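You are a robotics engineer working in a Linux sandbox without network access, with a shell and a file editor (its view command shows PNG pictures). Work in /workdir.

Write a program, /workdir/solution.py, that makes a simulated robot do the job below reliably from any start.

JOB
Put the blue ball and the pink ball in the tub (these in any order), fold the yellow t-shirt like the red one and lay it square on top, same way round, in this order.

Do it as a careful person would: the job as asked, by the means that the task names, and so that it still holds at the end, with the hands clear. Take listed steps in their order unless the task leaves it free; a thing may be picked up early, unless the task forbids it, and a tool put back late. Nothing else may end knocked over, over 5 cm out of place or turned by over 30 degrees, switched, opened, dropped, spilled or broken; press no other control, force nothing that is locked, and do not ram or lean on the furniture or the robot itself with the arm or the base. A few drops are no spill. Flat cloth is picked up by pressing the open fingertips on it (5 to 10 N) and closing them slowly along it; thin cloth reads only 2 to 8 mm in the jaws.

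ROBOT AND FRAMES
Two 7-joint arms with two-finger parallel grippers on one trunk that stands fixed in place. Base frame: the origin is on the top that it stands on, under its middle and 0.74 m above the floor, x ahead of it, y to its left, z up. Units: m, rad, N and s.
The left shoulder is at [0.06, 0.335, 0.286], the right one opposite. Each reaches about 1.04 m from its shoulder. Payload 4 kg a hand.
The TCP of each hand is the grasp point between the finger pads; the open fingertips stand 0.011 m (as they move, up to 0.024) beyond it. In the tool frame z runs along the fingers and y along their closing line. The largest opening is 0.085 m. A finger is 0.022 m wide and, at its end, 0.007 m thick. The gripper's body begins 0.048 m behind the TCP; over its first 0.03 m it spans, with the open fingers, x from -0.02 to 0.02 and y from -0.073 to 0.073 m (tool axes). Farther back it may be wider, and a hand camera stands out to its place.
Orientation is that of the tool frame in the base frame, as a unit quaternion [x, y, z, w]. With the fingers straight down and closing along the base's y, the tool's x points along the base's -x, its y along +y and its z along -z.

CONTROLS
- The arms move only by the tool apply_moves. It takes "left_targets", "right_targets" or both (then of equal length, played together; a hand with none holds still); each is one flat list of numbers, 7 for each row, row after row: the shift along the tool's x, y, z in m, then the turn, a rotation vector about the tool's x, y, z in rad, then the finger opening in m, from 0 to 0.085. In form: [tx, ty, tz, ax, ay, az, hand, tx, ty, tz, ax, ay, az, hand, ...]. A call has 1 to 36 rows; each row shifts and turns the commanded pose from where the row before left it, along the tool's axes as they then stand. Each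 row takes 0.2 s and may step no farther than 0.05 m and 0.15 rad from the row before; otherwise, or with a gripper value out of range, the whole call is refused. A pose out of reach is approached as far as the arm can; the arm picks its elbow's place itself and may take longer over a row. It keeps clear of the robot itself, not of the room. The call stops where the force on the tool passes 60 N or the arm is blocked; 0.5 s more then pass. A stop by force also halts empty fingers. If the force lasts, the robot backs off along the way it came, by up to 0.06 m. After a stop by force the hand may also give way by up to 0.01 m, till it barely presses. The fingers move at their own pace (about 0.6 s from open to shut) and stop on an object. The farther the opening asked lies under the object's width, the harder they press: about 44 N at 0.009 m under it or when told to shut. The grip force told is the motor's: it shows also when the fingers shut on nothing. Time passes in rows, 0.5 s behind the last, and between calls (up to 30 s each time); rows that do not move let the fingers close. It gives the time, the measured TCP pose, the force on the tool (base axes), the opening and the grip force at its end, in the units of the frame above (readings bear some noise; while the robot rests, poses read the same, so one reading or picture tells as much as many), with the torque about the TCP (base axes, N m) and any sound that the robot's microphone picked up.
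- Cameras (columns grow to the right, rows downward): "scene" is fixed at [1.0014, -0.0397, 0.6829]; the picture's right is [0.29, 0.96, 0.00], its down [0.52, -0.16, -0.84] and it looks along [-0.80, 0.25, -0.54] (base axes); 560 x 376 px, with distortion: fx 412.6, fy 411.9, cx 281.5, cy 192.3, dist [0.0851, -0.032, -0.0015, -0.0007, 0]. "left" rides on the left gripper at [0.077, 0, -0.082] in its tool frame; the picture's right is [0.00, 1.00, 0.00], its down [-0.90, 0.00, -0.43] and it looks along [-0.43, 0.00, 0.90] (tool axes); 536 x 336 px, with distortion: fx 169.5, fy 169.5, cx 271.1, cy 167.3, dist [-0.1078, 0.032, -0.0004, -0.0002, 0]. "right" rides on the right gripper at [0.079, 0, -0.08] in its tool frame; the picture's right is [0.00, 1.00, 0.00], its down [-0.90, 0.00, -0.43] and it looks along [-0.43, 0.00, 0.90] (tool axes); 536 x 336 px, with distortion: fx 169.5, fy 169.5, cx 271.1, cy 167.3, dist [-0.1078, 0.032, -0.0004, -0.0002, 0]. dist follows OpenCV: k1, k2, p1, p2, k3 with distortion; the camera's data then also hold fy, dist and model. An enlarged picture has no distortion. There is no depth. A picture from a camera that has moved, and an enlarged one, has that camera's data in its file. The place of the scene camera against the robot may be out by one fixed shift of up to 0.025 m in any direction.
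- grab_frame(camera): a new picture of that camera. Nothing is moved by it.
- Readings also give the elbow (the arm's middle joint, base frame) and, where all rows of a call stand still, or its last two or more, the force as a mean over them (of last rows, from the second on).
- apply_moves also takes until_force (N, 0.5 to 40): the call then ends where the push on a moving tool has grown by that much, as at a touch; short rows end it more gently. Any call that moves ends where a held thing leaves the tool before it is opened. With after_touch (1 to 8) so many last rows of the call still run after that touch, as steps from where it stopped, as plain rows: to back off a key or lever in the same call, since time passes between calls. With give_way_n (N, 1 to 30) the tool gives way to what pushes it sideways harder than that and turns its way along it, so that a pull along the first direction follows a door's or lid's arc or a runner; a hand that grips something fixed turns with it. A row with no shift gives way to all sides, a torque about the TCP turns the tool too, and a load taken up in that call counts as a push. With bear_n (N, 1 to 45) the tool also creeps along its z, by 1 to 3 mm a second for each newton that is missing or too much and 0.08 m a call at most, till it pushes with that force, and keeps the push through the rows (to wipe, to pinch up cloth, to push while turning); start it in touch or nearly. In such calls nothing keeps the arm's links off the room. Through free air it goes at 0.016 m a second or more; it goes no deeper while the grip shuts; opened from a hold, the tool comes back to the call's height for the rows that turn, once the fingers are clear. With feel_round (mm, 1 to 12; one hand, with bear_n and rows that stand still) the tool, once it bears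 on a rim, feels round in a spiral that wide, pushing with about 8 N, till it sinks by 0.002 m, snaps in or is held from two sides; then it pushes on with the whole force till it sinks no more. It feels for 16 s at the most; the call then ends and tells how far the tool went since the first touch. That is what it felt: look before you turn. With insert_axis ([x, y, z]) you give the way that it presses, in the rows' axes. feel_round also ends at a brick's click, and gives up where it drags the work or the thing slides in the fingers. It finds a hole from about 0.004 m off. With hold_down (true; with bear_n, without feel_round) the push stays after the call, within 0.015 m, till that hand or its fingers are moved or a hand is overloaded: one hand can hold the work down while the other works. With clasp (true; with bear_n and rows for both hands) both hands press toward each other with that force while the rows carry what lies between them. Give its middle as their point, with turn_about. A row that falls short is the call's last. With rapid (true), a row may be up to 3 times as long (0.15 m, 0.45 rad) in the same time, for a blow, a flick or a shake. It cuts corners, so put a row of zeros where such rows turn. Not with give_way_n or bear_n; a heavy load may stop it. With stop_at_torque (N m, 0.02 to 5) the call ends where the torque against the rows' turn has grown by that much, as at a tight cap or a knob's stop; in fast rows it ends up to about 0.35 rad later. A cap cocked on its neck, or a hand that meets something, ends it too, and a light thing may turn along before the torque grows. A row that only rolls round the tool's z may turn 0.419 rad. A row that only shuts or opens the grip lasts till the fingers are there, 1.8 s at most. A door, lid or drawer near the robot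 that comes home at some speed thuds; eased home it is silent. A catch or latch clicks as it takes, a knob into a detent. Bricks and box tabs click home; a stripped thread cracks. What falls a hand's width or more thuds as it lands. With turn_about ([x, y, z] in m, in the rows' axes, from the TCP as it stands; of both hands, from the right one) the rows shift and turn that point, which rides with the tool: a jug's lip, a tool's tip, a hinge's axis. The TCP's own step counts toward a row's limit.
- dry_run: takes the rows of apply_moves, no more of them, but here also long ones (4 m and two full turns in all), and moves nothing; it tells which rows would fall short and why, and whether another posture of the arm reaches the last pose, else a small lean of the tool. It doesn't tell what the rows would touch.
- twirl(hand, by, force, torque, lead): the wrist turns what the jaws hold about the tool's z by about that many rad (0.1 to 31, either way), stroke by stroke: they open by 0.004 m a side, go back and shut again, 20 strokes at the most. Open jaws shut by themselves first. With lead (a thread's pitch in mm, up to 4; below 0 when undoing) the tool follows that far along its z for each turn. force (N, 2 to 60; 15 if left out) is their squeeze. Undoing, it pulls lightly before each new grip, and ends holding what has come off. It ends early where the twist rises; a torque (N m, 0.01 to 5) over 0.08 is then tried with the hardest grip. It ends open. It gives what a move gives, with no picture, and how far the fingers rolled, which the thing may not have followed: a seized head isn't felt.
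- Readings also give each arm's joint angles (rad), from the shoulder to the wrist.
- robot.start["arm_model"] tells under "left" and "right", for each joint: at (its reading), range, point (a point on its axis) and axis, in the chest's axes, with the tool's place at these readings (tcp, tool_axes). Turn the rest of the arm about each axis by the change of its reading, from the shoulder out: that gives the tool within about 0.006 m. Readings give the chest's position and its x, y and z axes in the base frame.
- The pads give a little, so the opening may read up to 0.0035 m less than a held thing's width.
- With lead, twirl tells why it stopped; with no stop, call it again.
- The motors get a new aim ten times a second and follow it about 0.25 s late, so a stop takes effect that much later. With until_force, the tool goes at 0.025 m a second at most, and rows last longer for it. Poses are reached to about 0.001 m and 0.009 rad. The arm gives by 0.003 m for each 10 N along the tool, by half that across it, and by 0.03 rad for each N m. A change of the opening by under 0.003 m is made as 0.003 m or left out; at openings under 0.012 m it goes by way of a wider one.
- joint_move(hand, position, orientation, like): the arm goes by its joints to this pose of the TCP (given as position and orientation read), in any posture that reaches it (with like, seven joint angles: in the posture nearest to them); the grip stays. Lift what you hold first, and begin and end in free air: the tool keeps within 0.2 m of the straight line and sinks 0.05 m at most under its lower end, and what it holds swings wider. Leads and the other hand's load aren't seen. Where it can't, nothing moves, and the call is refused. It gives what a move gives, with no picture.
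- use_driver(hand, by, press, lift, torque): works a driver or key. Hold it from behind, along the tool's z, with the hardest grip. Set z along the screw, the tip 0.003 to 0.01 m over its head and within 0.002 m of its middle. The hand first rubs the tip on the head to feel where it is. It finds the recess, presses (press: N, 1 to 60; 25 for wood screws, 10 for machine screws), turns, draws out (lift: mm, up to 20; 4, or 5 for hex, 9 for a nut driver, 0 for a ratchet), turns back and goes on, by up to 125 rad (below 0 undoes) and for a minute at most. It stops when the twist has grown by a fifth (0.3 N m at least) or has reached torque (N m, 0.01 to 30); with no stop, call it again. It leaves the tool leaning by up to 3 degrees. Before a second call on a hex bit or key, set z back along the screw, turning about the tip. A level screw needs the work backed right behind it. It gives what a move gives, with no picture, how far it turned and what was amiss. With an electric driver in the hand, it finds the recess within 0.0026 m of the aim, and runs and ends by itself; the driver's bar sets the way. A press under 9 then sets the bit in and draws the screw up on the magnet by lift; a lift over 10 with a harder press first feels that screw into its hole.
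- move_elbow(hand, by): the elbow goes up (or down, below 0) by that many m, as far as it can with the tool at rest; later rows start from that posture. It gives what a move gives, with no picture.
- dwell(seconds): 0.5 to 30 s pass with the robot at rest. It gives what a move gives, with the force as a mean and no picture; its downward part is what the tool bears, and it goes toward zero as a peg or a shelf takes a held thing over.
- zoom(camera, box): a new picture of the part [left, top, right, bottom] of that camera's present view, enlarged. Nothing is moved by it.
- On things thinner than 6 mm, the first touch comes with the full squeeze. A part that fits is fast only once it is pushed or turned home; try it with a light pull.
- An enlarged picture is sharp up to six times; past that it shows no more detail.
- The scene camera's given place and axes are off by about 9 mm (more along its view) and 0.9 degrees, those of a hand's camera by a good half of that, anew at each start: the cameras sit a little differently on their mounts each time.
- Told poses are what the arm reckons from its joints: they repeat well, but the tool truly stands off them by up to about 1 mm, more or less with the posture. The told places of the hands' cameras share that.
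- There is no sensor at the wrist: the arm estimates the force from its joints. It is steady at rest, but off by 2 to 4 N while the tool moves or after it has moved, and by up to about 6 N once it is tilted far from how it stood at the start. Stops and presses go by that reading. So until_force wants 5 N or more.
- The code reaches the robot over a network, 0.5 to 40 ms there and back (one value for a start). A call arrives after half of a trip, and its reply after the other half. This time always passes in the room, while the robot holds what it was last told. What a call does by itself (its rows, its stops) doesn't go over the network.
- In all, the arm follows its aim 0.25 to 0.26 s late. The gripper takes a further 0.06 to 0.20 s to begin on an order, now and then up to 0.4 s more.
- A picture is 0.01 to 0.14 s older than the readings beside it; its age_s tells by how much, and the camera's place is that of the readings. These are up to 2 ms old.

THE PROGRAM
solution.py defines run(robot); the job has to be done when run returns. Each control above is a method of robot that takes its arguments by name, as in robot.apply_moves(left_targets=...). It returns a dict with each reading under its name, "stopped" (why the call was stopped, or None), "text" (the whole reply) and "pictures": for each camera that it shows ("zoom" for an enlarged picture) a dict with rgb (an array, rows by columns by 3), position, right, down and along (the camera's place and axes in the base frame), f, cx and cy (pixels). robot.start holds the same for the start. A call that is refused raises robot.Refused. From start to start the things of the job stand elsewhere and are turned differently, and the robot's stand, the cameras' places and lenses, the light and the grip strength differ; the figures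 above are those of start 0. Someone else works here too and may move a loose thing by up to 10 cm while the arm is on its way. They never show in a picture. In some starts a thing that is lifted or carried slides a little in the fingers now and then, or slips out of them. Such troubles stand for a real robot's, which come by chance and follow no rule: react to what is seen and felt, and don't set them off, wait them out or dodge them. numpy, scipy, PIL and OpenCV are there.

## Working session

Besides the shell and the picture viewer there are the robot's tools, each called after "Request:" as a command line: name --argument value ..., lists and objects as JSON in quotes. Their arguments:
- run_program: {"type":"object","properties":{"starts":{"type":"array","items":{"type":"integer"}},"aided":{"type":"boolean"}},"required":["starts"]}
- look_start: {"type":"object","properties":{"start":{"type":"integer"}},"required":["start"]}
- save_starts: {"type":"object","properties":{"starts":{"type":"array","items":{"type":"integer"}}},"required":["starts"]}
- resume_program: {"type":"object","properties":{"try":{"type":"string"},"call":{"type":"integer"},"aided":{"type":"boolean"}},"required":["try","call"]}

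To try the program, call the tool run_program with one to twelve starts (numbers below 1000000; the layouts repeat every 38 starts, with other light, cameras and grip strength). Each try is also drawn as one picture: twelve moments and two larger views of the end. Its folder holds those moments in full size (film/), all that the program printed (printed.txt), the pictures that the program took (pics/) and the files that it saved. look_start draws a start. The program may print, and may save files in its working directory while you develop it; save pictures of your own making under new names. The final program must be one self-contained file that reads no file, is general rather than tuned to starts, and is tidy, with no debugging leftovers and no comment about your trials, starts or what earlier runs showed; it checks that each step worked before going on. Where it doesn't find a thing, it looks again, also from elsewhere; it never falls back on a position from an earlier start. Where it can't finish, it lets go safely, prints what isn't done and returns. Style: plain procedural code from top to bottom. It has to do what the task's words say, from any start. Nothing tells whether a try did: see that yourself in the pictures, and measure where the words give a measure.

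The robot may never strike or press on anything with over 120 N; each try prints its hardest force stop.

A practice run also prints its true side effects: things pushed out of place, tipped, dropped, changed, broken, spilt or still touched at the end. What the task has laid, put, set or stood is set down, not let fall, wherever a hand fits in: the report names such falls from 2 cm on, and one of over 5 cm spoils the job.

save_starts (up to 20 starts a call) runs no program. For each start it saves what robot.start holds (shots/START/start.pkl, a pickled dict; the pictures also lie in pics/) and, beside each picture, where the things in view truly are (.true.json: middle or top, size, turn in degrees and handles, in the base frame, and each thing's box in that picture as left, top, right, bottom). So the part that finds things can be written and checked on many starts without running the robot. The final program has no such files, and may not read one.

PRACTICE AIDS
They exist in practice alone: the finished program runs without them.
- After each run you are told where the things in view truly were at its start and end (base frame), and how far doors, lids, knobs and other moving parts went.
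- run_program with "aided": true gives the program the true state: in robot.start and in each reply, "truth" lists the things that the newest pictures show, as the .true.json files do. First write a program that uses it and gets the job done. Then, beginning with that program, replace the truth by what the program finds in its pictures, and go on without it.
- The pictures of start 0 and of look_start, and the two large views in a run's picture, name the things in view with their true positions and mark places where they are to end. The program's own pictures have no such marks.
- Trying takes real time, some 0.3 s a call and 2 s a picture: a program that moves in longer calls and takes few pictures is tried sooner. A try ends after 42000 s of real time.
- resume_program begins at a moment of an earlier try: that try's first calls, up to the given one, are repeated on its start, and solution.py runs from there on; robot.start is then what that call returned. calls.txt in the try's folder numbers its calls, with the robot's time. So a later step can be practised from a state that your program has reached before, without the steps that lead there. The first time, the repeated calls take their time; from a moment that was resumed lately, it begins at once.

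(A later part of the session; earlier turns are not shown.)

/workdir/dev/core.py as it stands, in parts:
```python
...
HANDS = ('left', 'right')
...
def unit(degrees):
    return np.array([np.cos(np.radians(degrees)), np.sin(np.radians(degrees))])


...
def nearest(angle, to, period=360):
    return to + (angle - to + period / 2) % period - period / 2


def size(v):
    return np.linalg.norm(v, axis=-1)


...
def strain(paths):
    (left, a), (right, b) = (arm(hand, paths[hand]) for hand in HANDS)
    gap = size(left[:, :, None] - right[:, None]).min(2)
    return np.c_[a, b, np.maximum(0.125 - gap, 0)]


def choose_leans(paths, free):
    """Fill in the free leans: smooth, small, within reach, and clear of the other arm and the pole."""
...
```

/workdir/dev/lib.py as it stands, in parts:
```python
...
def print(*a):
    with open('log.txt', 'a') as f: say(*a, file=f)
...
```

```bash
cd /workdir/dev; cat vision.py; cat devlib.py; cat mk.sh; cat fake.py; cat ikm.py
```

```text
# ---------------------------------------------------------------- finding things
# A patch is the list of the map's points that a thing covers. A box is [x, y, heading, length, width].

CELL = 0.002
MAP = np.array([-0.3, -1.0]) + CELL * np.stack(np.mgrid[:560, :1000], -1)


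def colours(picture):
    """Which pixels show which colour, judged against the colour of the table."""
    rgb = cv2.GaussianBlur(picture['rgb'].astype(np.float32), (0, 0), 0.7) + 2
    bright = rgb.max(2)
    pale = rgb[(rgb.min(2) > 0.62 * bright) & (bright > 0.55 * np.percentile(bright, 95))]
    r, g, b = np.moveaxis(rgb / (np.median(pale, 0) if len(pale) > 100 else bright.mean()), 2, 0)
    lit = np.maximum(np.maximum(r, g), b) > 0.17
    return {'yellow': lit & (b < 0.47 * g) & (g > 0.62 * r) & (g < 1.1 * r),
            'red': lit & (g < 0.52 * r) & (b < 1.35 * g) & (b < 0.6 * r),
            'pink': lit & (g < 0.78 * r) & (b > 1.2 * g) & (b < 1.1 * r),
            'blue': lit & (r < 0.55 * b) & (g < 0.62 * b),
            'teal': lit & (r < 0.62 * g) & (g > 0.7 * b) & (g < 1.25 * b),
            'floor': lit & (b < 0.75 * r) & (b > 0.47 * g) & (b < 0.9 * g) & (g > 0.55 * r) & (g < 0.9 * r)}


def chart(picture, z):
    """The colours of a picture, redrawn on the map for things at the height z."""
    pixels = project(picture, np.dstack([MAP, np.full(MAP.shape[:2], z)])).astype(np.float32)
    return {name: cv2.remap(mask.astype(np.float32), pixels, None, cv2.INTER_LINEAR) > 0.5 for name, mask in colours(picture).items()}


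def disc(radius):
    return cv2.getStructuringElement(cv2.MORPH_ELLIPSE, (2 * round(radius / CELL) + 1,) * 2)


def outlines(mask):
    """Outlines of the patches in a mask, in the map's cells, largest first."""
    mask = cv2.morphologyEx(mask.astype(np.uint8), cv2.MORPH_CLOSE, disc(0.002))
    mask = cv2.morphologyEx(mask, cv2.MORPH_OPEN, disc(0.002))
    return sorted(cv2.findContours(mask, cv2.RETR_EXTERNAL, cv2.CHAIN_APPROX_NONE)[0], key=cv2.contourArea, reverse=True)


def filled(outline):
    return cv2.drawContours(np.zeros(MAP.shape[:2], np.uint8), [outline], -1, 1, -1) > 0


def area(patch):
    return len(patch) * CELL ** 2


def in_frame(points, origin, degrees):
    """Points as distances along a heading and to its left."""
    return (points - origin[:2]) @ np.stack([unit(degrees), unit(degrees + 90)], 1)


def from_frame(points, origin, degrees):
    return origin[:2] + np.asarray(points) @ np.stack([unit(degrees), unit(degrees + 90)])


def box_round(patch):
    middle, sides, turn = cv2.minAreaRect(patch.astype(np.float32))
    return np.array([*middle, turn + 90 * (sides[1] > sides[0]), max(sides) + CELL, min(sides) + CELL])


def garment(seen, colour):
    """The largest patch of a colour together with its blue print: its outline, its points and the print's points."""
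    for outline in outlines(seen[colour] | seen['blue'])[:4]:
        inside = filled(outline)
        if area(MAP[inside & seen[colour]]) > 0.008:
            return MAP[outline[:, 0, 1], outline[:, 0, 0]], MAP[inside], MAP[inside & seen['blue']]
    return None


def find_ball(picture, colour):
    seen = chart(picture, BALL_HEIGHT / 2)
    for outline in outlines(seen[colour])[:6]:
        inside = filled(outline)
        box = box_round(MAP[inside])
        ring = (cv2.dilate(inside.astype(np.uint8), disc(0.01)) > 0) & ~inside
        if 0.033 < box[4] < 0.065 and box[3] < 0.085 and (seen['red'] | seen['yellow'])[ring].mean() < 0.35:
            return MAP[inside].mean(0)
    return None


def find_tub(picture):
    seen = chart(picture, TUB_HEIGHT)
    found = outlines(cv2.morphologyEx(seen['teal'].astype(np.uint8), cv2.MORPH_CLOSE, disc(0.012)))
    box = box_round(MAP[filled(found[0])]) if found else np.zeros(5)
    return box if 0.11 < box[3] < 0.17 and 0.055 < box[4] < 0.11 else None


def find_pile(picture):
    """The box of the red shirt, heading towards its collar: the end where its corners are cut away."""
    found = garment(chart(picture, PILE_HEIGHT), 'red')
    if found is None:
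        return None
    box = box_round(found[1])
    along = in_frame(found[1], box, box[2])[:, 0]
    box[2] += 180 * ((along > box[3] / 2 - 0.016).sum() > (along < 0.016 - box[3] / 2).sum())
    return box if area(found[1]) > 0.85 * box[3] * box[4] and box[3] > 1.1 * box[4] > 0.17 else None


def find_edge(picture):
    """How far ahead the table ends."""
    floor = MAP[cv2.erode(chart(picture, 0)['floor'].astype(np.uint8), disc(0.008)) > 0]
    floor = floor[(floor[:, 0] > 0.25) & (abs(floor[:, 1]) < 0.3)]
    return np.percentile(floor[:, 0], 0.5) - 0.009 if area(floor) > 0.005 else None


def corners(outline):
    """For each point of an outline: how unlike the corner of a cut piece it is, and the way into the cloth."""
    outline = gaussian_filter1d(outline, 1, axis=0, mode='wrap')
    back, ahead = (np.stack([np.roll(outline, way * k, 0) - outline for k in range(2, 21)]) for way in (1, -1))
    arms = [side[-1] / size(side[-1])[:, None] for side in (back, ahead)]
    bent = sum(abs(np.einsum('kni,ni->kn', side, line[:, ::-1] * [1, -1])).mean(0) for side, line in zip((back, ahead), arms))
    angle = np.degrees(np.arccos(np.clip((arms[0] * arms[1]).sum(1), -1, 1)))
    inward = (arms[0] + arms[1]) / (size(arms[0] + arms[1])[:, None] + 1e-9)
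    inside = [cv2.pointPolygonTest(outline.astype(np.float32), tuple(p), False) > 0 for p in outline + 0.012 * inward]
    return np.where(inside, bent / 0.002 + np.maximum(abs(angle - 85) - 15, 0) / 15, np.inf), inward

import time, pickle, os
def log(*a):
    with open('log.txt', 'a') as f: print(*a, file=f)

def note(part):
    r = S['reply']; n = len(next(iter(part.values())))
    full = {h: part.get(h, np.tile(S[h], (n, 1))) for h in HANDS}
    st = strain(full)
    log(f"[t={r['time']:.1f} n={n-1} real {time.time()-S.get('t0', time.time()):.0f}s strain {st.max():.3f}@{np.unravel_index(st.argmax(), st.shape)[1]}]", r['stopped'] or '')
    S['t0'] = time.time()
    for h, P in part.items():
        m = measured(h, P[-1, 3])
        log(f"     {h[0].upper()} {np.round(P[-1,:3],3).tolist()} yaw {P[-1,3]:.0f} lean {np.round(P[-1,4:6]).tolist()} err {np.round((m-P[-1,:6])[:3]*1000).tolist()} w={r[h+'_grip_width']} F={r[h+'_wrist_force']} q7={np.degrees(r[h+'_joint angles'][6])*(1 if h=='right' else -1):.0f} elb {np.round(r[h+'_elbow']-arm(h,P[-1:])[0][0,8],2).tolist()}")
    extra = [l for l in r['text'].split('\n') if not l.startswith(('time', 'left_', 'right_', 'chest', 'left joints', 'right joints'))]
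    if extra: log('   ', extra)

def variant(n, tag):
    for k in range(999):
        try:
            os.makedirs(f'/workdir/dev/lock/{tag}_{k}'); print('VARIANT', k % n); log('VARIANT', k % n); return k % n
        except FileExistsError: pass

def truth(name, r=None):
    return [t for t in (r or S['robot'].start)['truth'] if t['name'] == name and 'centre' in t][0]

def shirt(r=None):
    try: t = truth('yellow t-shirt', r or S['seen'])
    except (IndexError, KeyError): log('SHIRT not seen'); return
    log('SHIRT', t['centre'], t['own_corners'], 'neck', t['neck'], 'open', t['lies_open'], 'top', t['top_z'])
    return t

def overview(c, r=0.27, h='right', z=0.45, yaw=None):
    c = np.array([c[0], c[1], 0.0]); s = 1 if h == 'right' else -1
    move(**{h: viewpoint(c + [0, -0.05 * s, z], c, 90 * s if yaw is None else yaw)})
    p = photo(h); shirt()
    return enlarged(h, p, [c + [r, r, 0], c - [r, r, 0]])

def pair(c, z, ang, d):
    """left and right poses of a two-hand hold; ang is the heading from right to left"""
    return np.r_[np.array(c) + unit(ang) * d / 2, z], np.r_[np.array(c) - unit(ang) * d / 2, z]


def top(c, h='right', z=0.0, r=(0.2, 0.3), yaw=0):
    move(**{h: [pose(z=max(S[h][2], z + 0.1)), viewpoint([c[0] + 0.05, c[1], 0.42], [c[0] - 0.06, c[1], z], yaw)]})
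    p = photo(h); shirt()
    return enlarged(h, p, [[c[0] + r[0], c[1] + r[1], z], [c[0] - r[0], c[1] - r[1], z]])

#!/bin/bash
cat /workdir/dev/core.py /workdir/dev/devlib.py - > /workdir/solution.py
"""runs solution.py on a perfect kinematic robot, printing the planner's log"""
import sys, pickle, os, numpy as np, importlib.util, time
from scipy.spatial.transform import Rotation as Rot
class Fake:
    class Refused(Exception): pass
    def __init__(s, k, over={}):
        s.start = pickle.load(open(f'/workdir/shots/{k}/start.pkl', 'rb')); s.start.update(over); s.r = dict(s.start); s.r['text'] = 'time'
    def apply_moves(s, **kw):
        s.r = dict(s.r)
        for h in ('left', 'right'):
            if h + '_targets' not in kw: continue
            rows = np.reshape(kw[h + '_targets'], (-1, 7)); p = np.array(s.r[h + '_position']); R = Rot.from_quat(s.r[h + '_orientation'])
            assert len(rows) <= 36
            for w in rows:
                assert np.linalg.norm(w[:3]) <= 0.05 and np.linalg.norm(w[3:6]) <= 0.15, w
                p = p + R.apply(w[:3]); R = R * Rot.from_rotvec(w[3:6])
            s.r[h + '_position'] = p; s.r[h + '_orientation'] = R.as_quat(); s.r[h + '_grip_width'] = max(rows[-1, 6], 0.004)
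        s.r['time'] += 0.2 * len(rows) + 0.5
        return s.r
    def grab_frame(s, camera): return s.start
    def zoom(s, camera, box): return {'pictures': {'zoom': s.start['pictures'][camera]}}
    def move_elbow(s, hand, by): return s.r
    def dwell(s, seconds): return s.r
if __name__ == '__main__':
    os.chdir('/tmp'); open('log.txt', 'w').close()
    spec = importlib.util.spec_from_file_location('sol', '/workdir/solution.py'); m = importlib.util.module_from_spec(spec); spec.loader.exec_module(m)
    m.variant = lambda n, tag: int(sys.argv[2]) if len(sys.argv) > 2 else 0
    t0 = time.time(); m.run(Fake(int(sys.argv[1]))); 
    import re
    print(re.sub(r' err .*|   ELBOW.*\n', '', open('log.txt').read())); print('cpu', time.time() - t0)
import sys,pickle,glob; sys.path.insert(0,'/workdir/dev')
from core import *
st=pickle.load(open('/workdir/shots/25/start.pkl','rb')); M=st['arm_model']
def fk(h,q):
    m=M[h]; R=np.eye(3); t=np.array([0,0,0.286]); A=[];P=[]
    for i in range(7):
        a=np.array(m['axis'][i]); p=np.array(m['point'][i]); A.append(R@a); P.append(R@p+t)
        Ri=Rot.from_rotvec(a/size(a)*(q[i]-m['at'][i])).as_matrix()
        t=t+R@(p-Ri@p); R=R@Ri
    x=R@m['tcp']+t; A=np.array(A);P=np.array(P)
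    return x,R@np.array(m['tool_axes']).T,np.r_[np.cross(A,x-P).T,A.T],P
def follow(h,q,path,W=np.ones(7),k=0,rest=None,n=2):
    q=np.array(q,float)
    at=np.arange(len(path)); path=np.stack([np.interp(np.arange(0,len(path)-0.99,1/n),at,c) for c in path.T],1)
    T=axes(path); X=path[:,:3]-FINGERTIP*T[:,:,2]
    for x,R in zip(X,T):
        for it in range(2):
            p,Q,J,_=fk(h,q); e=np.r_[x-p,Rot.from_matrix(R@Q.T).as_rotvec()]
            Ji=(J*W).T@np.linalg.inv((J*W)@J.T+1e-5*np.eye(6))
            q+=Ji@e
            if k and it==0: q+=k*(np.eye(7)-Ji@J)@(rest-q)
    return q
if __name__=='__main__':
    for f in sorted(glob.glob('/workdir/runs/*/calls.pkl')):
        for part,j0,j1,el,stop in pickle.load(open(f,'rb')):
            for h,P in part.items():
                if size(np.subtract(j1[h],j0[h]))<0.5: continue
                q=follow(h,j0[h],P); print(f[14:17],h[0],len(P),np.round(q-j1[h],2),np.round(fk(h,q)[3][3]-el[h],3), np.round(j1[h],1))
```

```bash
cd /workdir/dev; cat top.py last.py show.py montage.py; cat /tmp/v.py; ls /workdir/runs | tail -30; ls /workdir/runs/024_start25* -R | head -50; cat /workdir/solution.py | tail -40
```

```text
import sys, json, glob; sys.path.insert(0,'/workdir/dev')
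from core import *
from montage import *
def loadpic(f):
    j = json.load(open(f[:-4] + '.json')); j = {k: (np.array(v) if isinstance(v, list) else v) for k, v in j.items()}
    j['rgb'] = cv2.imread(f)[..., ::-1].copy(); return j
def topview(pic, x0,x1,y0,y1,res,z=0):
    xs=np.arange(x0,x1,res); ys=np.arange(y0,y1,res)
    X,Y=np.meshgrid(xs,ys,indexing='ij')
    uv=project(pic,np.stack([X,Y,np.full_like(X,z)],-1)).astype(np.float32)
    return cv2.remap(pic['rgb'],uv[...,0],uv[...,1],cv2.INTER_LINEAR)[...,::-1].copy()
def grid(im,x0,x1,y0,y1,res,d=0.1):
    o=im.copy()
    for x in np.arange(np.ceil(x0/d-1e-6)*d,x1,d):
        r=int(round((x-x0)/res)); cv2.line(o,(0,r),(im.shape[1],r),(255,0,0) if abs(x)>1e-6 else (0,0,255),1)
    for y in np.arange(np.ceil(y0/d-1e-6)*d,y1,d):
        r=int(round((y-y0)/res)); cv2.line(o,(r,0),(r,im.shape[0]),(255,0,0) if abs(y)>1e-6 else (0,0,255),1)
    return cv2.addWeighted(o,0.35,im,0.65,0)
if __name__ == '__main__':
    # top.py RUN pattern from z x0 x1 y0 y1
    a = sys.argv[1:] + [None] * 9
    d = sorted(glob.glob('/workdir/runs/*'))[-1] if a[0] == '-' else glob.glob('/workdir/runs/%s*' % a[0])[0]
    fs = [f for f in sorted(glob.glob(d + '/pics/*%s*.png' % a[1])) if int(f.split('/')[-1][:3]) >= int(a[2] or 0)]
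    box = [float(v) for v in a[4:8]] if a[4] else [0.0, 0.55, -0.3, 0.3]
    montage([grid(topview(loadpic(f), *box, 0.001, float(a[3] or 0.003)), *box, 0.001) for f in fs], '/workdir/view/a.png', 3, 1, [f.split('/')[-1] for f in fs])
import sys,glob,os; sys.path.insert(0,'/workdir/dev')
from montage import *
# last.py NRUNS NPICS scale pattern : the last pictures of the last runs, one row each
a=sys.argv[1:]+[None]*4; n=int(a[1]); ims=[]; L=[]
for d in sorted(glob.glob('/workdir/runs/*'))[-int(a[0]):]:
    fs=sorted(glob.glob(d+'/pics/*%s*.png'%(a[3] or 'zoom')),key=lambda f:int(os.path.basename(f).split('_')[0]))[-n:]
    ims+=fs+[np.zeros((10,10,3),np.uint8)]*(n-len(fs)); L+=[d.split('/')[-1]+' '+f.split('/')[-1][:3] for f in fs]+['']*(n-len(fs))
montage(ims,'/workdir/view/a.png',n,float(a[2] or 1),L)
import sys,glob,os; sys.path.insert(0,'/workdir/dev')
from montage import *
# show.py RUN [cols] [scale] [from] [to] [pattern]
a=sys.argv[1:]+[None]*6
d=sorted(glob.glob('/workdir/runs/*'))[-1] if a[0] in (None,'-') else glob.glob('/workdir/runs/%s_*'%a[0])[0]
fs=sorted(glob.glob(d+'/pics/*%s*.png'%(a[5] or '')),key=lambda f:int(os.path.basename(f).split('_')[0]))
lo=int(a[3] or 1); hi=int(a[4] or 9999)
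fs=[f for f in fs if lo<=int(os.path.basename(f).split('_')[0])<=hi]
montage(fs,'/workdir/view/a.png',int(a[1] or 3),float(a[2] or 1),[os.path.basename(f)[:-4] for f in fs]); print(d,len(fs))
import sys, cv2, numpy as np
def montage(files, out, cols, scale=1.0, labels=None):
    ims=[cv2.imread(f) if isinstance(f,str) else f for f in files]
    h=max(i.shape[0] for i in ims); w=max(i.shape[1] for i in ims)
    rows=(len(ims)+cols-1)//cols
    M=np.zeros((rows*h,cols*w,3),np.uint8)
    for k,i in enumerate(ims):
        i=i.copy()
        if labels: cv2.putText(i,str(labels[k]),(4,16),0,0.55,(255,255,255),3); cv2.putText(i,str(labels[k]),(4,16),0,0.55,(0,0,200),1)
        M[(k//cols)*h:(k//cols)*h+i.shape[0],(k%cols)*w:(k%cols)*w+i.shape[1]]=i
    if scale!=1: M=cv2.resize(M,None,fx=scale,fy=scale,interpolation=cv2.INTER_AREA if scale<1 else cv2.INTER_CUBIC)
    cv2.imwrite(out,M)
import sys,glob,pickle; sys.path.insert(0,'/workdir/dev')
from top import *
from scipy.ndimage import gaussian_filter1d
BALL_HEIGHT,TUB_HEIGHT,PILE_HEIGHT=0.048,0.03,0.042
exec(open('/workdir/dev/vision.py').read())
T=pickle.load(open('/workdir/dev/T.pkl','rb'))
ims=[];L=[]
PAL=dict(yellow=(0,255,255),red=(0,0,255),pink=(255,150,255),blue=(255,0,0),teal=(200,200,0),floor=(0,80,160))
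def paint(p):
    im=p['rgb'][...,::-1]//3
    for n,m in colours(p).items(): im[m]=PAL[n]
    return im
f=lambda a:np.round(a*1000).astype(int).tolist()
for d in sorted(glob.glob('/workdir/runs/024_*')):
    k=int(d.split('start')[1]); t=T[k]
    z=sorted(glob.glob(d+'/pics/*zoom.png')); p=loadpic(z[0]); q=loadpic(z[1]); w=loadpic(sorted(glob.glob(d+'/pics/*right.png'))[-1])
    out=[]
    for n in ('blue','pink'):
        b=find_ball(p,n); out.append(None if b is None else f(b-t[n+' ball']['centre'][:2]))
    b=find_tub(p); out.append(None if b is None else (f(b[:2]-t['tub']['centre'][:2]),round(nearest(b[2]-t['tub']['yaw'],0,180)),f(b[3:])))
    b=find_pile(p); r=t['folded red t-shirt']; out.append(None if b is None else (f(b[:2]-r['centre'][:2]),round(nearest(b[2]-r['yaw']-90,0)),f(b[3:])))
    o,pts,pr=garment(chart(q,0.008),'yellow'); sc,inw=corners(o); i=sc.argmin(); far=size(o-o[i])>0.03
    print(k,out,np.round(find_edge(w) or 0,3),f(o[i]-t['yellow t-shirt']['own_corners'][3][:2]),round(sc[i],1),round(sc[far].min(),1))
    if k in (2,37,17,10): ims+=[paint(p),paint(q),paint(w)]; L+=[str(k),'','']
montage(ims,'/workdir/view/a.png',3,0.8,L)
007_start25
007_start4
008_start25
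009_start25
010_start25
011_start25
012_start25
013_start25
014_start25
015_start25
016_start25
017_start25
018_start25
019_start25
020_start25
021_start25
022_start25
023_start25
024_start10
024_start17
024_start2
024_start20
024_start21
024_start23
024_start26
024_start30
024_start33
024_start37
024_start5
024_start7
            os.makedirs(f'/workdir/dev/lock/{tag}_{k}'); print('VARIANT', k % n); log('VARIANT', k % n); return k % n
        except FileExistsError: pass

def truth(name, r=None):
    return [t for t in (r or S['robot'].start)['truth'] if t['name'] == name and 'centre' in t][0]

def shirt(r=None):
    try: t = truth('yellow t-shirt', r or S['seen'])
    except (IndexError, KeyError): log('SHIRT not seen'); return
    log('SHIRT', t['centre'], t['own_corners'], 'neck', t['neck'], 'open', t['lies_open'], 'top', t['top_z'])
    return t

def overview(c, r=0.27, h='right', z=0.45, yaw=None):
    c = np.array([c[0], c[1], 0.0]); s = 1 if h == 'right' else -1
    move(**{h: viewpoint(c + [0, -0.05 * s, z], c, 90 * s if yaw is None else yaw)})
    p = photo(h); shirt()
    return enlarged(h, p, [c + [r, r, 0], c - [r, r, 0]])

def pair(c, z, ang, d):
    """left and right poses of a two-hand hold; ang is the heading from right to left"""
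    return np.r_[np.array(c) + unit(ang) * d / 2, z], np.r_[np.array(c) - unit(ang) * d / 2, z]


def top(c, h='right', z=0.0, r=(0.2, 0.3), yaw=0):
    move(**{h: [pose(z=max(S[h][2], z + 0.1)), viewpoint([c[0] + 0.05, c[1], 0.42], [c[0] - 0.06, c[1], z], yaw)]})
    p = photo(h); shirt()
    return enlarged(h, p, [[c[0] + r[0], c[1] + r[1], z], [c[0] - r[0], c[1] - r[1], z]])

def run(robot):
    begin(robot)
    move(left=viewpoint([0.27, 0.57, 0.45], [0.17, 0.55, 0], 20), right=viewpoint([0.3, -0.08, 0.42], [0.2, -0.08, 0], 0))
    p = photo('left'); enlarged('left', p, [[0.5, 0.85, 0], [-0.1, 0.2, 0], [-0.1, 0.85, 0], [0.5, 0.2, 0]])
    pickle.dump(S['seen']['truth'], open('truthL.pkl', 'wb'))
    p = photo('right'); t = shirt(); c = t['centre']
    pickle.dump(S['seen']['truth'], open('truthR.pkl', 'wb'))
    enlarged('right', p, [[c[0] + 0.16, c[1] + 0.2, 0], [c[0] - 0.16, c[1] - 0.2, 0]])
    for h in HANDS:
        t0 = S['reply']['time']; e0 = elbow_drift(h, S[h][None])
        S['reply'] = robot.move_elbow(hand=h, by=0.1)
        log('elbow', h, e0, elbow_drift(h, S[h][None]), S['reply']['time'] - t0, S['reply']['text'][:200])ls: cannot access '/workdir/runs/024_start25*': No such file or directory
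```

View /workdir/start0/pics/000_scene.png

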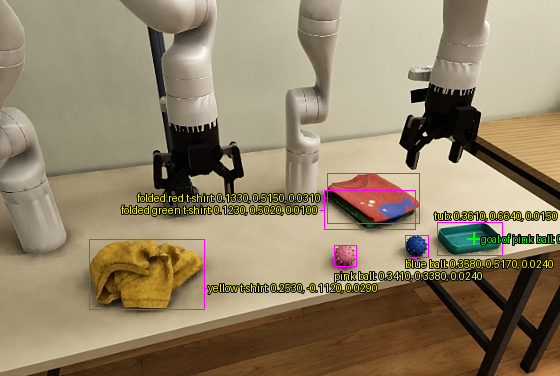

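```bash
cd /workdir/dev; cat > /tmp/t.py <<'E'
import pickle,numpy as np
T=pickle.load(open('/workdir/dev/T.pkl','rb'))
print(T[25].keys()); print(T[25]['folded red t-shirt']); print(T[25]['tub']); print(T[25]['yellow t-shirt'])
for k in sorted(T):
    t=T[k]; g=lambda n:(np.round(t[n]['centre'][:2],2).tolist() if n in t else None)
    print(k,'pile',g('folded red t-shirt'),round(t['folded red t-shirt']['yaw']+90) if 'folded red t-shirt' in t else None,'tub',g('tub'),round(t['tub']['yaw']) if 'tub' in t else None,g('blue ball'),g('pink ball'),g('yellow t-shirt'),[n for n in t if n not in('tub','blue ball','pink ball','yellow t-shirt','folded red t-shirt','folded green t-shirt')])
E
python3 /tmp/t.py
```

```text
dict_keys(['blue ball', 'pink ball', 'yellow t-shirt', 'tub', 'folded red t-shirt', 'folded green t-shirt'])
{'name': 'folded red t-shirt', 'centre': [0.127, 0.548, 0.031], 'size': [0.189, 0.229, 0.021], 'yaw': 101.0, 'tilt': 0, 'foot_top_z': [0.021, 0.042], 'box': [160, -51, 291, 27]}
{'name': 'tub', 'centre': [0.38, 0.583, 0.015], 'size': [0.135, 0.074, 0.03], 'yaw': 82.0, 'tilt': 0, 'foot_top_z': [0.0, 0.03], 'box': [215, 84, 289, 132]}
{'name': 'yellow t-shirt', 'centre': [0.276, -0.096, 0.029], 'corners': [[0.373, -0.028, 0.004], [0.228, 0.032, 0.002], [0.163, -0.117, 0.01], [0.29, -0.196, 0.031]], 'top_z': 0.097, 'own_corners': [[0.345, -0.065, 0.002], [0.314, -0.058, 0.001], [0.224, -0.13, 0.001], [0.357, -0.026, 0.002]], 'lies_open': 0.22, 'neck': [0.344, -0.114, 0.036], 'box': [-301, -83, -71, 101]}
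0 pile [0.13, 0.52] 194 tub [0.36, 0.66] 86 [0.36, 0.52] [0.34, 0.34] [0.25, -0.11] []
1 pile [0.08, 0.63] 207 tub [0.32, 0.73] 67 [0.38, 0.57] [0.4, 0.39] [0.23, -0.06] []
2 pile [0.04, 0.52] 181 tub [0.24, 0.67] 100 [0.22, 0.53] [0.26, 0.34] [0.18, -0.09] []
3 pile [0.09, 0.66] 171 tub [0.35, 0.75] 86 [0.34, 0.37] [0.28, 0.61] [0.24, -0.0] []
4 pile [0.13, 0.68] 172 tub [0.37, 0.72] 96 [0.39, 0.31] [0.32, 0.45] [0.2, -0.04] []
5 pile [0.11, 0.55] 189 tub [0.24, 0.76] 72 [0.29, 0.57] [0.31, 0.38] [0.15, -0.09] []
6 pile [0.23, 0.66] 178 tub [0.42, 0.65] -97 [0.41, 0.44] [0.29, 0.31] [0.26, -0.05] []
7 pile [0.08, 0.58] 158 tub [0.29, 0.57] 95 [0.23, 0.25] [0.25, 0.34] [0.19, -0.16] []
8 pile [0.2, 0.53] 173 tub [0.33, 0.75] 85 [0.4, 0.61] [0.41, 0.34] [0.3, -0.08] []
9 pile [0.13, 0.59] 209 tub [0.36, 0.7] 58 [0.28, 0.33] [0.44, 0.41] [0.21, -0.07] []
10 pile [0.02, 0.56] 214 tub [0.23, 0.68] 95 [0.25, 0.53] [0.25, 0.26] [0.12, -0.13] []
11 pile [0.12, 0.67] 171 tub [0.35, 0.73] 76 [0.4, 0.59] [0.26, 0.38] [0.21, 0.0] []
12 pile [0.09, 0.6] 199 tub [0.34, 0.72] 81 [0.37, 0.54] [0.35, 0.33] [0.22, -0.03] []
13 pile [0.18, 0.6] 183 tub [0.4, 0.69] 92 [0.42, 0.56] [0.4, 0.39] [0.3, -0.07] []
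14 pile [0.09, 0.59] 196 tub [0.32, 0.7] 126 [0.33, 0.38] [0.32, 0.49] [0.3, -0.08] []
15 pile [0.14, 0.57] 197 tub [0.35, 0.61] 92 [0.37, 0.48] [0.28, 0.39] [0.23, -0.16] []
16 pile [0.12, 0.55] 199 tub [0.34, 0.59] 108 [0.28, 0.29] [0.37, 0.43] [0.21, -0.12] []
17 pile [0.13, 0.55] 172 tub [0.33, 0.72] 90 [0.38, 0.55] [0.38, 0.3] [0.29, -0.04] []
18 pile [0.16, 0.57] 186 tub [0.38, 0.71] 94 [0.34, 0.29] [0.4, 0.44] [0.3, -0.02] []
19 pile None None tub [0.54, -0.77] -20 [0.4, -0.63] [0.36, -0.46] [0.1, -0.16] []
20 pile [0.08, 0.56] 197 tub [0.32, 0.62] 96 [0.34, 0.25] [0.32, 0.36] [0.29, -0.15] []
21 pile [0.07, 0.55] 190 tub [0.28, 0.7] -119 [0.29, 0.58] [0.28, 0.34] [0.2, -0.09] []
22 pile [0.08, 0.55] 207 tub [0.32, 0.61] 116 [0.32, 0.28] [0.28, 0.42] [0.25, -0.19] []
23 pile [0.1, 0.54] 182 tub [0.34, 0.57] 72 [0.34, 0.44] [0.31, 0.24] [0.22, -0.1] []
24 pile [0.1, 0.69] 177 tub [0.34, 0.77] 93 [0.31, 0.49] [0.32, 0.64] [0.21, 0.04] []
25 pile [0.13, 0.55] 191 tub [0.38, 0.58] 82 [0.31, 0.33] [0.34, 0.22] [0.28, -0.1] []
26 pile [0.05, 0.58] 158 tub [0.32, 0.7] 98 [0.28, 0.56] [0.22, 0.29] [0.27, -0.09] []
27 pile [0.16, 0.59] 171 tub [0.36, 0.64] -84 [0.33, 0.32] [0.24, 0.36] [0.29, -0.06] []
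28 pile [0.15, 0.56] 203 tub [0.37, 0.57] 118 [0.28, 0.36] [0.32, 0.29] [0.21, -0.14] []
29 pile [0.16, 0.56] 163 tub [0.4, 0.54] 92 [0.29, 0.27] [0.28, 0.36] [0.22, -0.1] []
30 pile [0.11, 0.51] 170 tub [0.3, 0.6] 91 [0.36, 0.32] [0.36, 0.47] [0.2, -0.11] []
31 pile [0.14, 0.56] 172 tub [0.37, 0.59] 120 [0.32, 0.26] [0.34, 0.39] [0.27, -0.17] []
32 pile [0.15, 0.56] 200 tub [0.37, 0.56] 77 [0.34, 0.42] [0.25, 0.33] [0.24, -0.1] []
33 pile [0.09, 0.6] 160 tub [0.4, 0.7] 91 [0.36, 0.56] [0.38, 0.36] [0.21, -0.06] []
34 pile [0.11, 0.57] 170 tub [0.35, 0.73] 65 [0.32, 0.35] [0.43, 0.54] [0.26, -0.12] []
35 pile [0.09, 0.54] 149 tub [0.36, 0.72] 110 [0.41, 0.5] [0.34, 0.3] [0.3, -0.09] []
36 pile [0.18, 0.59] 202 tub [0.41, 0.59] 84 [0.35, 0.34] [0.41, 0.45] [0.28, -0.22] []
37 pile [0.04, 0.51] 182 tub [0.24, 0.48] 96 [0.3, 0.13] [0.3, 0.26] [0.26, -0.23] []
```

```bash
cd /workdir/dev; cat > /tmp/lay.py <<'E'
import sys,pickle; sys.path.insert(0,'/workdir/dev')
from core import *
def lay_strain(c,head):
    # head: direction collar -> fold end
    d=unit(head); s=unit(head+90)
    way=[(-0.15,0.30),(-0.14,0.265),(-0.08,0.195),(-0.01,0.12),(0.09,0.06)]
    paths={}
    for h,sg in (('left',1),('right',-1)):
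        paths[h]=np.array([[*(c+d*a+s*sg*0.075),z,head+90,0,0,0] for a,z in way],float)
        paths[h][:,4:6]=-s*sg*15
    P={h:np.stack([np.interp(np.arange(0,4.01,0.5),np.arange(5),col) for col in paths[h].T],1) for h in HANDS}
    choose_leans(P,{h:np.ones(9,bool) for h in HANDS})
    return strain(P).max(), max(size(P[h][:,4:6]).max() for h in HANDS)
for head in (30,0,-30,-60,-90):
    print('head',head)
    for x in (0.22,0.26,0.30,0.34):
        print('  x',x,' '.join('%3d/%2d'%(1000*a,b) for a,b in [lay_strain(np.array([x,y]),head) for y in (0.1,0.15,0.2,0.25,0.3,0.35,0.4,0.45,0.5)]))
E
python3 /tmp/lay.py
```

```text
head 30
  x 0.22   0/34   0/31   1/54   6/106  53/32  26/57   0/34   0/32   0/39
  x 0.26   0/30   0/24   1/25   2/58  17/39   4/25   0/21   0/26   0/33
  x 0.3   0/26   0/20   0/15   1/23   0/17   0/18   0/18   0/26   0/34
  x 0.34   0/23   0/17   0/13   0/14   0/14   0/15   0/22   0/29   0/38
head 0
  x 0.22   0/15   2/31  16/40  19/39   1/44   0/49  14/86  20/90  12/78
  x 0.26   0/14   0/15   0/19   0/18   0/20   0/28   0/41   0/43   0/40
  x 0.3   0/12   0/13   0/15   0/14   0/11   0/14   0/20   0/24   0/28
  x 0.34   0/11   0/12   0/12   0/11   0/11   0/11   0/12   0/18   0/27
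head -30
  x 0.22   0/14   0/16   0/18   0/35   6/69  39/88  67/49  38/46  28/50
  x 0.26   0/12   0/12   0/12   0/24   0/47   1/63  48/93  37/51  20/58
  x 0.3   0/12   0/11   0/11   0/13   0/29   0/38   0/37   0/36  25/71
  x 0.34   0/11   0/11   0/11   0/11   0/13   0/17   0/24   0/32   0/40
head -60
  x 0.22   0/11   0/17   0/44  42/87  50/92  78/50  67/58  51/56  47/74
  x 0.26   0/12   0/13   0/33   0/52  76/86  60/57  49/61  56/69  31/78
  x 0.3   0/12   0/11   0/19   0/31   0/38  47/83  49/82  34/79  22/84
  x 0.34   0/12   0/11   0/12   0/17   0/21  44/77  30/85  26/85  25/89
head -90
  x 0.22   0/16   0/37   0/53  56/112  11/112  62/89  62/74  88/80  57/81
  x 0.26   0/14   0/21  79/70  10/111   9/111   6/108  47/76  51/83  35/80
  x 0.3   0/14   0/17   0/27  29/47   7/104  13/99  51/90  41/84  37/95
  x 0.34   0/14   0/17   0/23   7/96   7/101  64/143  34/85  46/72  35/109
```

```bash
cd /workdir/dev; cat >> /tmp/lay.py <<'E'
E
sed -i '/^for head in/,$d' /tmp/lay.py; cat > /tmp/lay2.py <<'E'
exec(open('/tmp/lay.py').read())
ys=(0.35,0.4,0.45,0.5,0.55,0.6,0.65,0.7)
print('y     ',ys)
for head in (60,45,30,15,0,-15,-30):
    print('head',head)
    for x in (0.14,0.18,0.22,0.25,0.28,0.31):
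        print('  x',x,' '.join('%3d/%2d'%(1000*a,b) for a,b in [lay_strain(np.array([x,y]),head) for y in ys]))
E
python3 /tmp/lay2.py; nproc
```

```text
y      (0.35, 0.4, 0.45, 0.5, 0.55, 0.6, 0.65, 0.7)
head 60
  x 0.14 330/15  64/19  49/34   0/50   0/53   7/64  36/73  82/74
  x 0.18 319/15  54/24   8/40   0/44   0/53  12/65  43/73  89/76
  x 0.22 289/15 102/17   6/31   0/41   0/52  18/66  52/73  98/76
  x 0.25 252/15  21/45   0/33   0/42   1/57  23/68  60/74 106/76
  x 0.28   2/50   1/49   0/35   0/44   2/61  29/70  68/75 114/77
  x 0.31   1/27   0/29   0/37   0/47   8/62  35/70  77/75 123/77
head 45
  x 0.14   0/48  24/42   5/64   4/76   5/74   1/60  17/69  55/75
  x 0.18  47/35  36/32   0/44   1/39   0/48   0/58  23/71  63/76
  x 0.22  61/23  20/40   0/32   0/39   0/47   0/63  30/73  72/76
  x 0.25  70/23   4/25   0/29   0/37   0/47   5/65  35/73  80/74
  x 0.28  16/47   0/22   0/30   0/39   0/50  11/66  43/74  88/76
  x 0.31   1/18   0/24   0/32   0/41   1/54  18/68  53/74  97/76
head 30
  x 0.14   0/42   1/63  10/86  41/81  32/83  13/62   1/65  28/75
  x 0.18   1/53   1/62   0/63   4/75   3/69   0/55   1/67  35/74
  x 0.22  26/57   0/34   0/32   0/39   0/46   0/53   7/69  44/74
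  x 0.25  12/32   0/22   0/27   0/35   0/42   0/53  14/70  52/75
  x 0.28   0/18   0/17   0/25   0/33   0/43   0/58  21/71  60/76
  x 0.31   0/17   0/19   0/27   0/35   0/45   1/63  28/74  69/77
head 15
  x 0.14   1/52   6/74  54/61  35/70  28/105  12/100   0/71   3/79
  x 0.18   0/54  32/92  32/85  34/90  18/74   0/59   0/61  10/72
  x 0.22   0/42   0/42   2/55   2/62   0/49   0/48   0/58  18/74
  x 0.25   0/24   0/28   0/32   0/36   0/41   0/48   0/62  24/75
  x 0.28   0/14   0/17   0/23   0/32   0/38   0/48   1/66  35/72
  x 0.31   0/12   0/15   0/21   0/29   0/39   0/50   4/70  41/75
head 0
  x 0.14  20/55  56/52  59/57  44/42  18/39  11/50   5/53   3/65
  x 0.18  37/60  43/64  46/58  37/60  12/43  15/119   3/55   6/74
  x 0.22   0/49  14/86  20/90  12/78   0/55   0/55   0/61   0/71
  x 0.25   0/32   0/47   1/52   1/47   0/41   0/50   0/57   1/71
  x 0.28   0/20   0/30   0/32   0/33   0/37   0/46   0/54   5/73
  x 0.31   0/12   0/15   0/21   0/28   0/35   0/45   0/57  14/74
head -15
  x 0.14  27/73  44/65  30/70  34/39  13/47   7/52   4/60   5/75
  x 0.18  14/103  54/59  49/54  29/45  15/50   6/52   3/62   7/83
  x 0.22  12/77  36/98  38/46  16/44  17/50   9/58   4/65  10/89
  x 0.25   2/55   5/72   4/64  19/46  20/99  23/68   6/87  17/88
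  x 0.28   0/37   0/43   0/40   0/37   0/45   0/53   5/96  20/84
  x 0.31   0/22   0/27   0/29   0/35   0/43   2/65   0/62   0/77
head -30
  x 0.14  48/61  34/83  46/50  34/47  15/49  19/59  11/72  22/87
  x 0.18  54/60  47/80  34/50  32/47  20/57  10/60   9/75  27/89
  x 0.22  39/88  67/49  38/46  28/50  18/62   7/64   9/82  36/90
  x 0.25   8/76  63/66  39/77  22/54  19/58  12/67  15/88  44/87
  x 0.28   0/49   0/47  37/95  18/55  16/68   9/77  22/86  55/94
  x 0.31   0/32   0/32   0/34  22/71  12/77   9/84  38/103  65/104
2
```

```bash
cd /workdir/dev; cat > /tmp/path.py <<'E'
import sys,pickle; sys.path.insert(0,'/workdir/dev')
from core import *
from scipy.sparse import coo_matrix
from scipy.sparse.csgraph import dijkstra
T=pickle.load(open('/workdir/dev/T.pkl','rb'))
def gap(poses,pts):
    d=pts[None]-poses[:,None,:2]; u=unit(poses[:,2]).T[:,None]
    a=abs((d*u).sum(2))-0.1145; b=abs(d[...,0]*u[...,1]-d[...,1]*u[...,0])-0.0945
    return (np.hypot(np.maximum(a,0),np.maximum(b,0))+np.minimum(np.maximum(a,b),0)).min(1)
edges={**{k:0.415 for k in (0,23,24,26,27,30,37)},**{k:0.37 for k in (5,7,21)},2:0.32,10:0.32}
for k in sorted(T):
    if k==19: continue
    t=T[k]; r=t['folded red t-shirt']; home=np.array([*r['centre'][:2],nearest(r['yaw']-90,0,180)]); tb=t['tub']; E=edges.get(k,0.47)
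    out=[]
    for shift in (0,0.04):
        c=np.array(tb['centre'][:2])+shift*np.array([0.7,0.7])
        pts=np.array([c+unit(tb['yaw'])*a+unit(tb['yaw']+90)*b for a in np.linspace(-0.0675,0.0675,10) for b in np.linspace(-0.037,0.037,6)])
        G=np.stack(np.meshgrid(np.arange(-5,32)*0.01,np.arange(-36,6)*0.01,np.arange(-14,15)*5.0,indexing='ij'),-1)+home
        P=G.reshape(-1,3); clear=np.minimum(gap(P,pts),gap(P,np.array([[0.06,0.335]]))-0.046)
        idx=np.arange(len(P)).reshape(G.shape[:3]); I=[];J=[]
        for d in np.ndindex(3,3,3):
            a=tuple(slice(max(0,1-e),idx.shape[i]-max(0,e-1)) for i,e in enumerate(d)); b=tuple(slice(max(0,e-1),idx.shape[i]-max(0,1-e)) for i,e in enumerate(d))
            I.append(idx[a].ravel());J.append(idx[b].ravel())
        I=np.concatenate(I);J=np.concatenate(J)
        w=size((P[I]-P[J])*[1,1,0.004])*(1+(np.maximum(0.015-clear[J],0)/0.003)**2)+1e-9
        s=idx[5,36,14]; D,pre=dijkstra(coo_matrix((w,(I,J))).tocsr(),indices=s,return_predecessors=True)
        ok=(P[:,2]>-5)&(P[:,2]<45)&(P[:,0]>0.285-0.0015*P[:,2])&(P[:,1]<0.48)&(P[:,1]>0.3+0.003*P[:,2])&(P[:,0]<E-0.05)&(clear>0.015)
        g=np.where(ok,D,np.inf).argmin(); way=[g]
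        while way[-1]!=s: way.append(pre[way[-1]])
        W=P[way]; out.append(f"goal {np.round(P[g],2).tolist()} clear {clear[way[:-1]].min()*1000:4.0f} rot {abs(np.diff(W[:,2])).sum():3.0f} len {size(np.diff(W[:,:2],axis=0)).sum():.2f}")
    print(k,round(home[2]),*out,sep=' | ')
E
python3 /tmp/path.py
```

```text
0 | 14 | goal [0.24, 0.46, 29.0] clear   15 rot  15 len 0.13 | goal [0.27, 0.48, 14.0] clear   15 rot   0 len 0.16
1 | 27 | goal [0.25, 0.47, 27.0] clear   22 rot   0 len 0.24 | goal [0.25, 0.47, 27.0] clear   40 rot   0 len 0.24
2 | 1 | goal [0.26, 0.47, 16.0] clear   16 rot  35 len 0.24 | goal [0.26, 0.47, 16.0] clear   16 rot  15 len 0.24
3 | -9 | goal [0.3, 0.47, -4.0] clear   23 rot   5 len 0.29 | goal [0.3, 0.47, -4.0] clear   63 rot   5 len 0.29
4 | -8 | goal [0.29, 0.47, -3.0] clear   15 rot   5 len 0.28 | goal [0.29, 0.47, -3.0] clear   32 rot   5 len 0.28
5 | 9 | goal [0.28, 0.47, 9.0] clear   17 rot   0 len 0.20 | goal [0.28, 0.47, 9.0] clear   43 rot   0 len 0.20
6 | -2 | goal [0.27, 0.47, 13.0] clear   15 rot  15 len 0.21 | goal [0.3, 0.48, -2.0] clear   19 rot   0 len 0.21
7 | -22 | goal [0.29, 0.34, -2.0] clear    6 rot  80 len 0.34 | goal [0.29, 0.41, -2.0] clear   14 rot  30 len 0.31
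8 | -7 | goal [0.3, 0.47, -2.0] clear   63 rot   5 len 0.12 | goal [0.3, 0.47, -2.0] clear   67 rot   5 len 0.12
9 | 29 | goal [0.25, 0.47, 29.0] clear   28 rot   0 len 0.17 | goal [0.25, 0.47, 29.0] clear   46 rot   0 len 0.17
10 | 34 | goal [0.26, 0.47, 19.0] clear   16 rot  55 len 0.28 | goal [0.23, 0.47, 39.0] clear   13 rot   5 len 0.25
11 | -9 | goal [0.3, 0.47, -4.0] clear   15 rot   5 len 0.29 | goal [0.3, 0.47, -4.0] clear   20 rot   5 len 0.27
12 | 19 | goal [0.26, 0.47, 19.0] clear   26 rot   0 len 0.22 | goal [0.26, 0.47, 19.0] clear   35 rot   0 len 0.22
13 | 3 | goal [0.29, 0.47, 3.0] clear   15 rot   0 len 0.18 | goal [0.29, 0.47, 3.0] clear   46 rot   0 len 0.18
14 | 16 | goal [0.27, 0.47, 16.0] clear   22 rot   0 len 0.23 | goal [0.27, 0.47, 16.0] clear   47 rot   0 len 0.23
15 | 17 | goal [0.22, 0.45, 42.0] clear   16 rot  25 len 0.15 | goal [0.24, 0.48, 32.0] clear   18 rot  15 len 0.14
16 | 19 | goal [0.26, 0.37, 19.0] clear   14 rot  10 len 0.26 | goal [0.24, 0.46, 29.0] clear   16 rot  10 len 0.16
17 | -8 | goal [0.3, 0.47, -3.0] clear   22 rot   5 len 0.20 | goal [0.3, 0.47, -3.0] clear   54 rot   5 len 0.20
18 | 6 | goal [0.29, 0.48, 6.0] clear   22 rot   0 len 0.17 | goal [0.29, 0.48, 6.0] clear   48 rot   0 len 0.17
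20 | 17 | goal [0.23, 0.44, 42.0] clear   15 rot  25 len 0.20 | goal [0.24, 0.48, 37.0] clear   18 rot  20 len 0.19
21 | 10 | goal [0.23, 0.47, 35.0] clear   16 rot  25 len 0.19 | goal [0.27, 0.47, 10.0] clear   15 rot   0 len 0.23
22 | 27 | goal [0.23, 0.43, 42.0] clear   16 rot  15 len 0.19 | goal [0.24, 0.46, 27.0] clear   17 rot   0 len 0.20
23 | 2 | goal [0.29, 0.38, -3.0] clear   13 rot  65 len 0.28 | goal [0.23, 0.42, 37.0] clear   14 rot  35 len 0.20
24 | -3 | goal [0.3, 0.47, -3.0] clear   21 rot   0 len 0.30 | goal [0.3, 0.47, -3.0] clear   47 rot   0 len 0.30
25 | 11 | goal [0.23, 0.44, 41.0] clear   14 rot  30 len 0.15 | goal [0.25, 0.48, 26.0] clear   20 rot  15 len 0.15
26 | -22 | goal [0.29, 0.47, -2.0] clear   31 rot  20 len 0.29 | goal [0.29, 0.47, -2.0] clear   31 rot  20 len 0.29
27 | -9 | goal [0.24, 0.47, 36.0] clear   17 rot  45 len 0.15 | goal [0.3, 0.47, -4.0] clear   15 rot   5 len 0.20
28 | 23 | goal [0.24, 0.46, 33.0] clear   15 rot  10 len 0.14 | goal [0.25, 0.48, 23.0] clear   31 rot   0 len 0.13
29 | -17 | goal [0.24, 0.43, 28.0] clear   15 rot  45 len 0.16 | goal [0.26, 0.48, 18.0] clear   18 rot  35 len 0.13
30 | -10 | goal [0.29, 0.42, 0.0] clear   13 rot  50 len 0.23 | goal [0.29, 0.45, 0.0] clear   15 rot  20 len 0.20
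31 | -8 | goal [0.23, 0.48, 37.0] clear   19 rot  45 len 0.12 | goal [0.26, 0.48, 17.0] clear   17 rot  25 len 0.15
32 | 20 | goal [0.27, 0.35, 15.0] clear   13 rot  25 len 0.27 | goal [0.24, 0.45, 30.0] clear   18 rot  10 len 0.15
33 | -20 | goal [0.29, 0.48, 0.0] clear   23 rot  20 len 0.25 | goal [0.29, 0.48, 0.0] clear   23 rot  20 len 0.25
34 | -10 | goal [0.29, 0.47, 0.0] clear   35 rot  10 len 0.22 | goal [0.29, 0.47, 0.0] clear   58 rot  10 len 0.22
35 | -31 | goal [0.29, 0.48, -1.0] clear   55 rot  30 len 0.22 | goal [0.29, 0.48, -1.0] clear   55 rot  30 len 0.22
36 | 22 | goal [0.23, 0.48, 37.0] clear   18 rot  15 len 0.13 | goal [0.26, 0.48, 22.0] clear   33 rot   0 len 0.14
37 | 2 | goal [-0.01, 0.15, -68.0] clear  -40 rot 170 len 0.76 | goal [0.29, 0.3, -3.0] clear  -19 rot 135 len 0.47
```

```bash
cd /workdir/dev; ls /workdir/runs/015_start25 /workdir/runs/015_start25/pics; cat /workdir/runs/015_start25/calls.txt | tail -25 | cut -c1-150; python3 top.py 015 zoom 0 0.003 0.0 0.55 -0.3 0.3
```

```text
/workdir/runs/015_start25:
calls.txt
film
film.png
log.txt
pics
printed.txt
solution.py

/workdir/runs/015_start25/pics:
038_zoom.json
038_zoom.png
044_right.json
044_right.png
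045_zoom.json
045_zoom.png
051_right.json
051_right.png
052_zoom.json
052_zoom.png
060_right.json
060_right.png
061_zoom.json
061_zoom.png
062_scene.json
062_scene.png
063_zoom.json
063_zoom.png
19 53.7 s grab_frame
20 58.4 s apply_moves
21 58.4 s grab_frame
22 63.6 s apply_moves
23 65.7 s apply_moves
24 65.7 s grab_frame
25 65.8 s zoom
26 71.5 s apply_moves
27 77.4 s apply_moves
28 81.2 s apply_moves
29 81.2 s grab_frame
30 81.2 s zoom
31 86.2 s apply_moves
32 93.9 s apply_moves
33 97.7 s apply_moves
34 97.7 s grab_frame
35 97.7 s zoom
36 100.0 s apply_moves
37 107.0 s apply_moves
38 115.1 s apply_moves
39 120.6 s apply_moves
40 120.6 s grab_frame
41 120.6 s zoom
42 120.6 s grab_frame
43 120.6 s zoom
```

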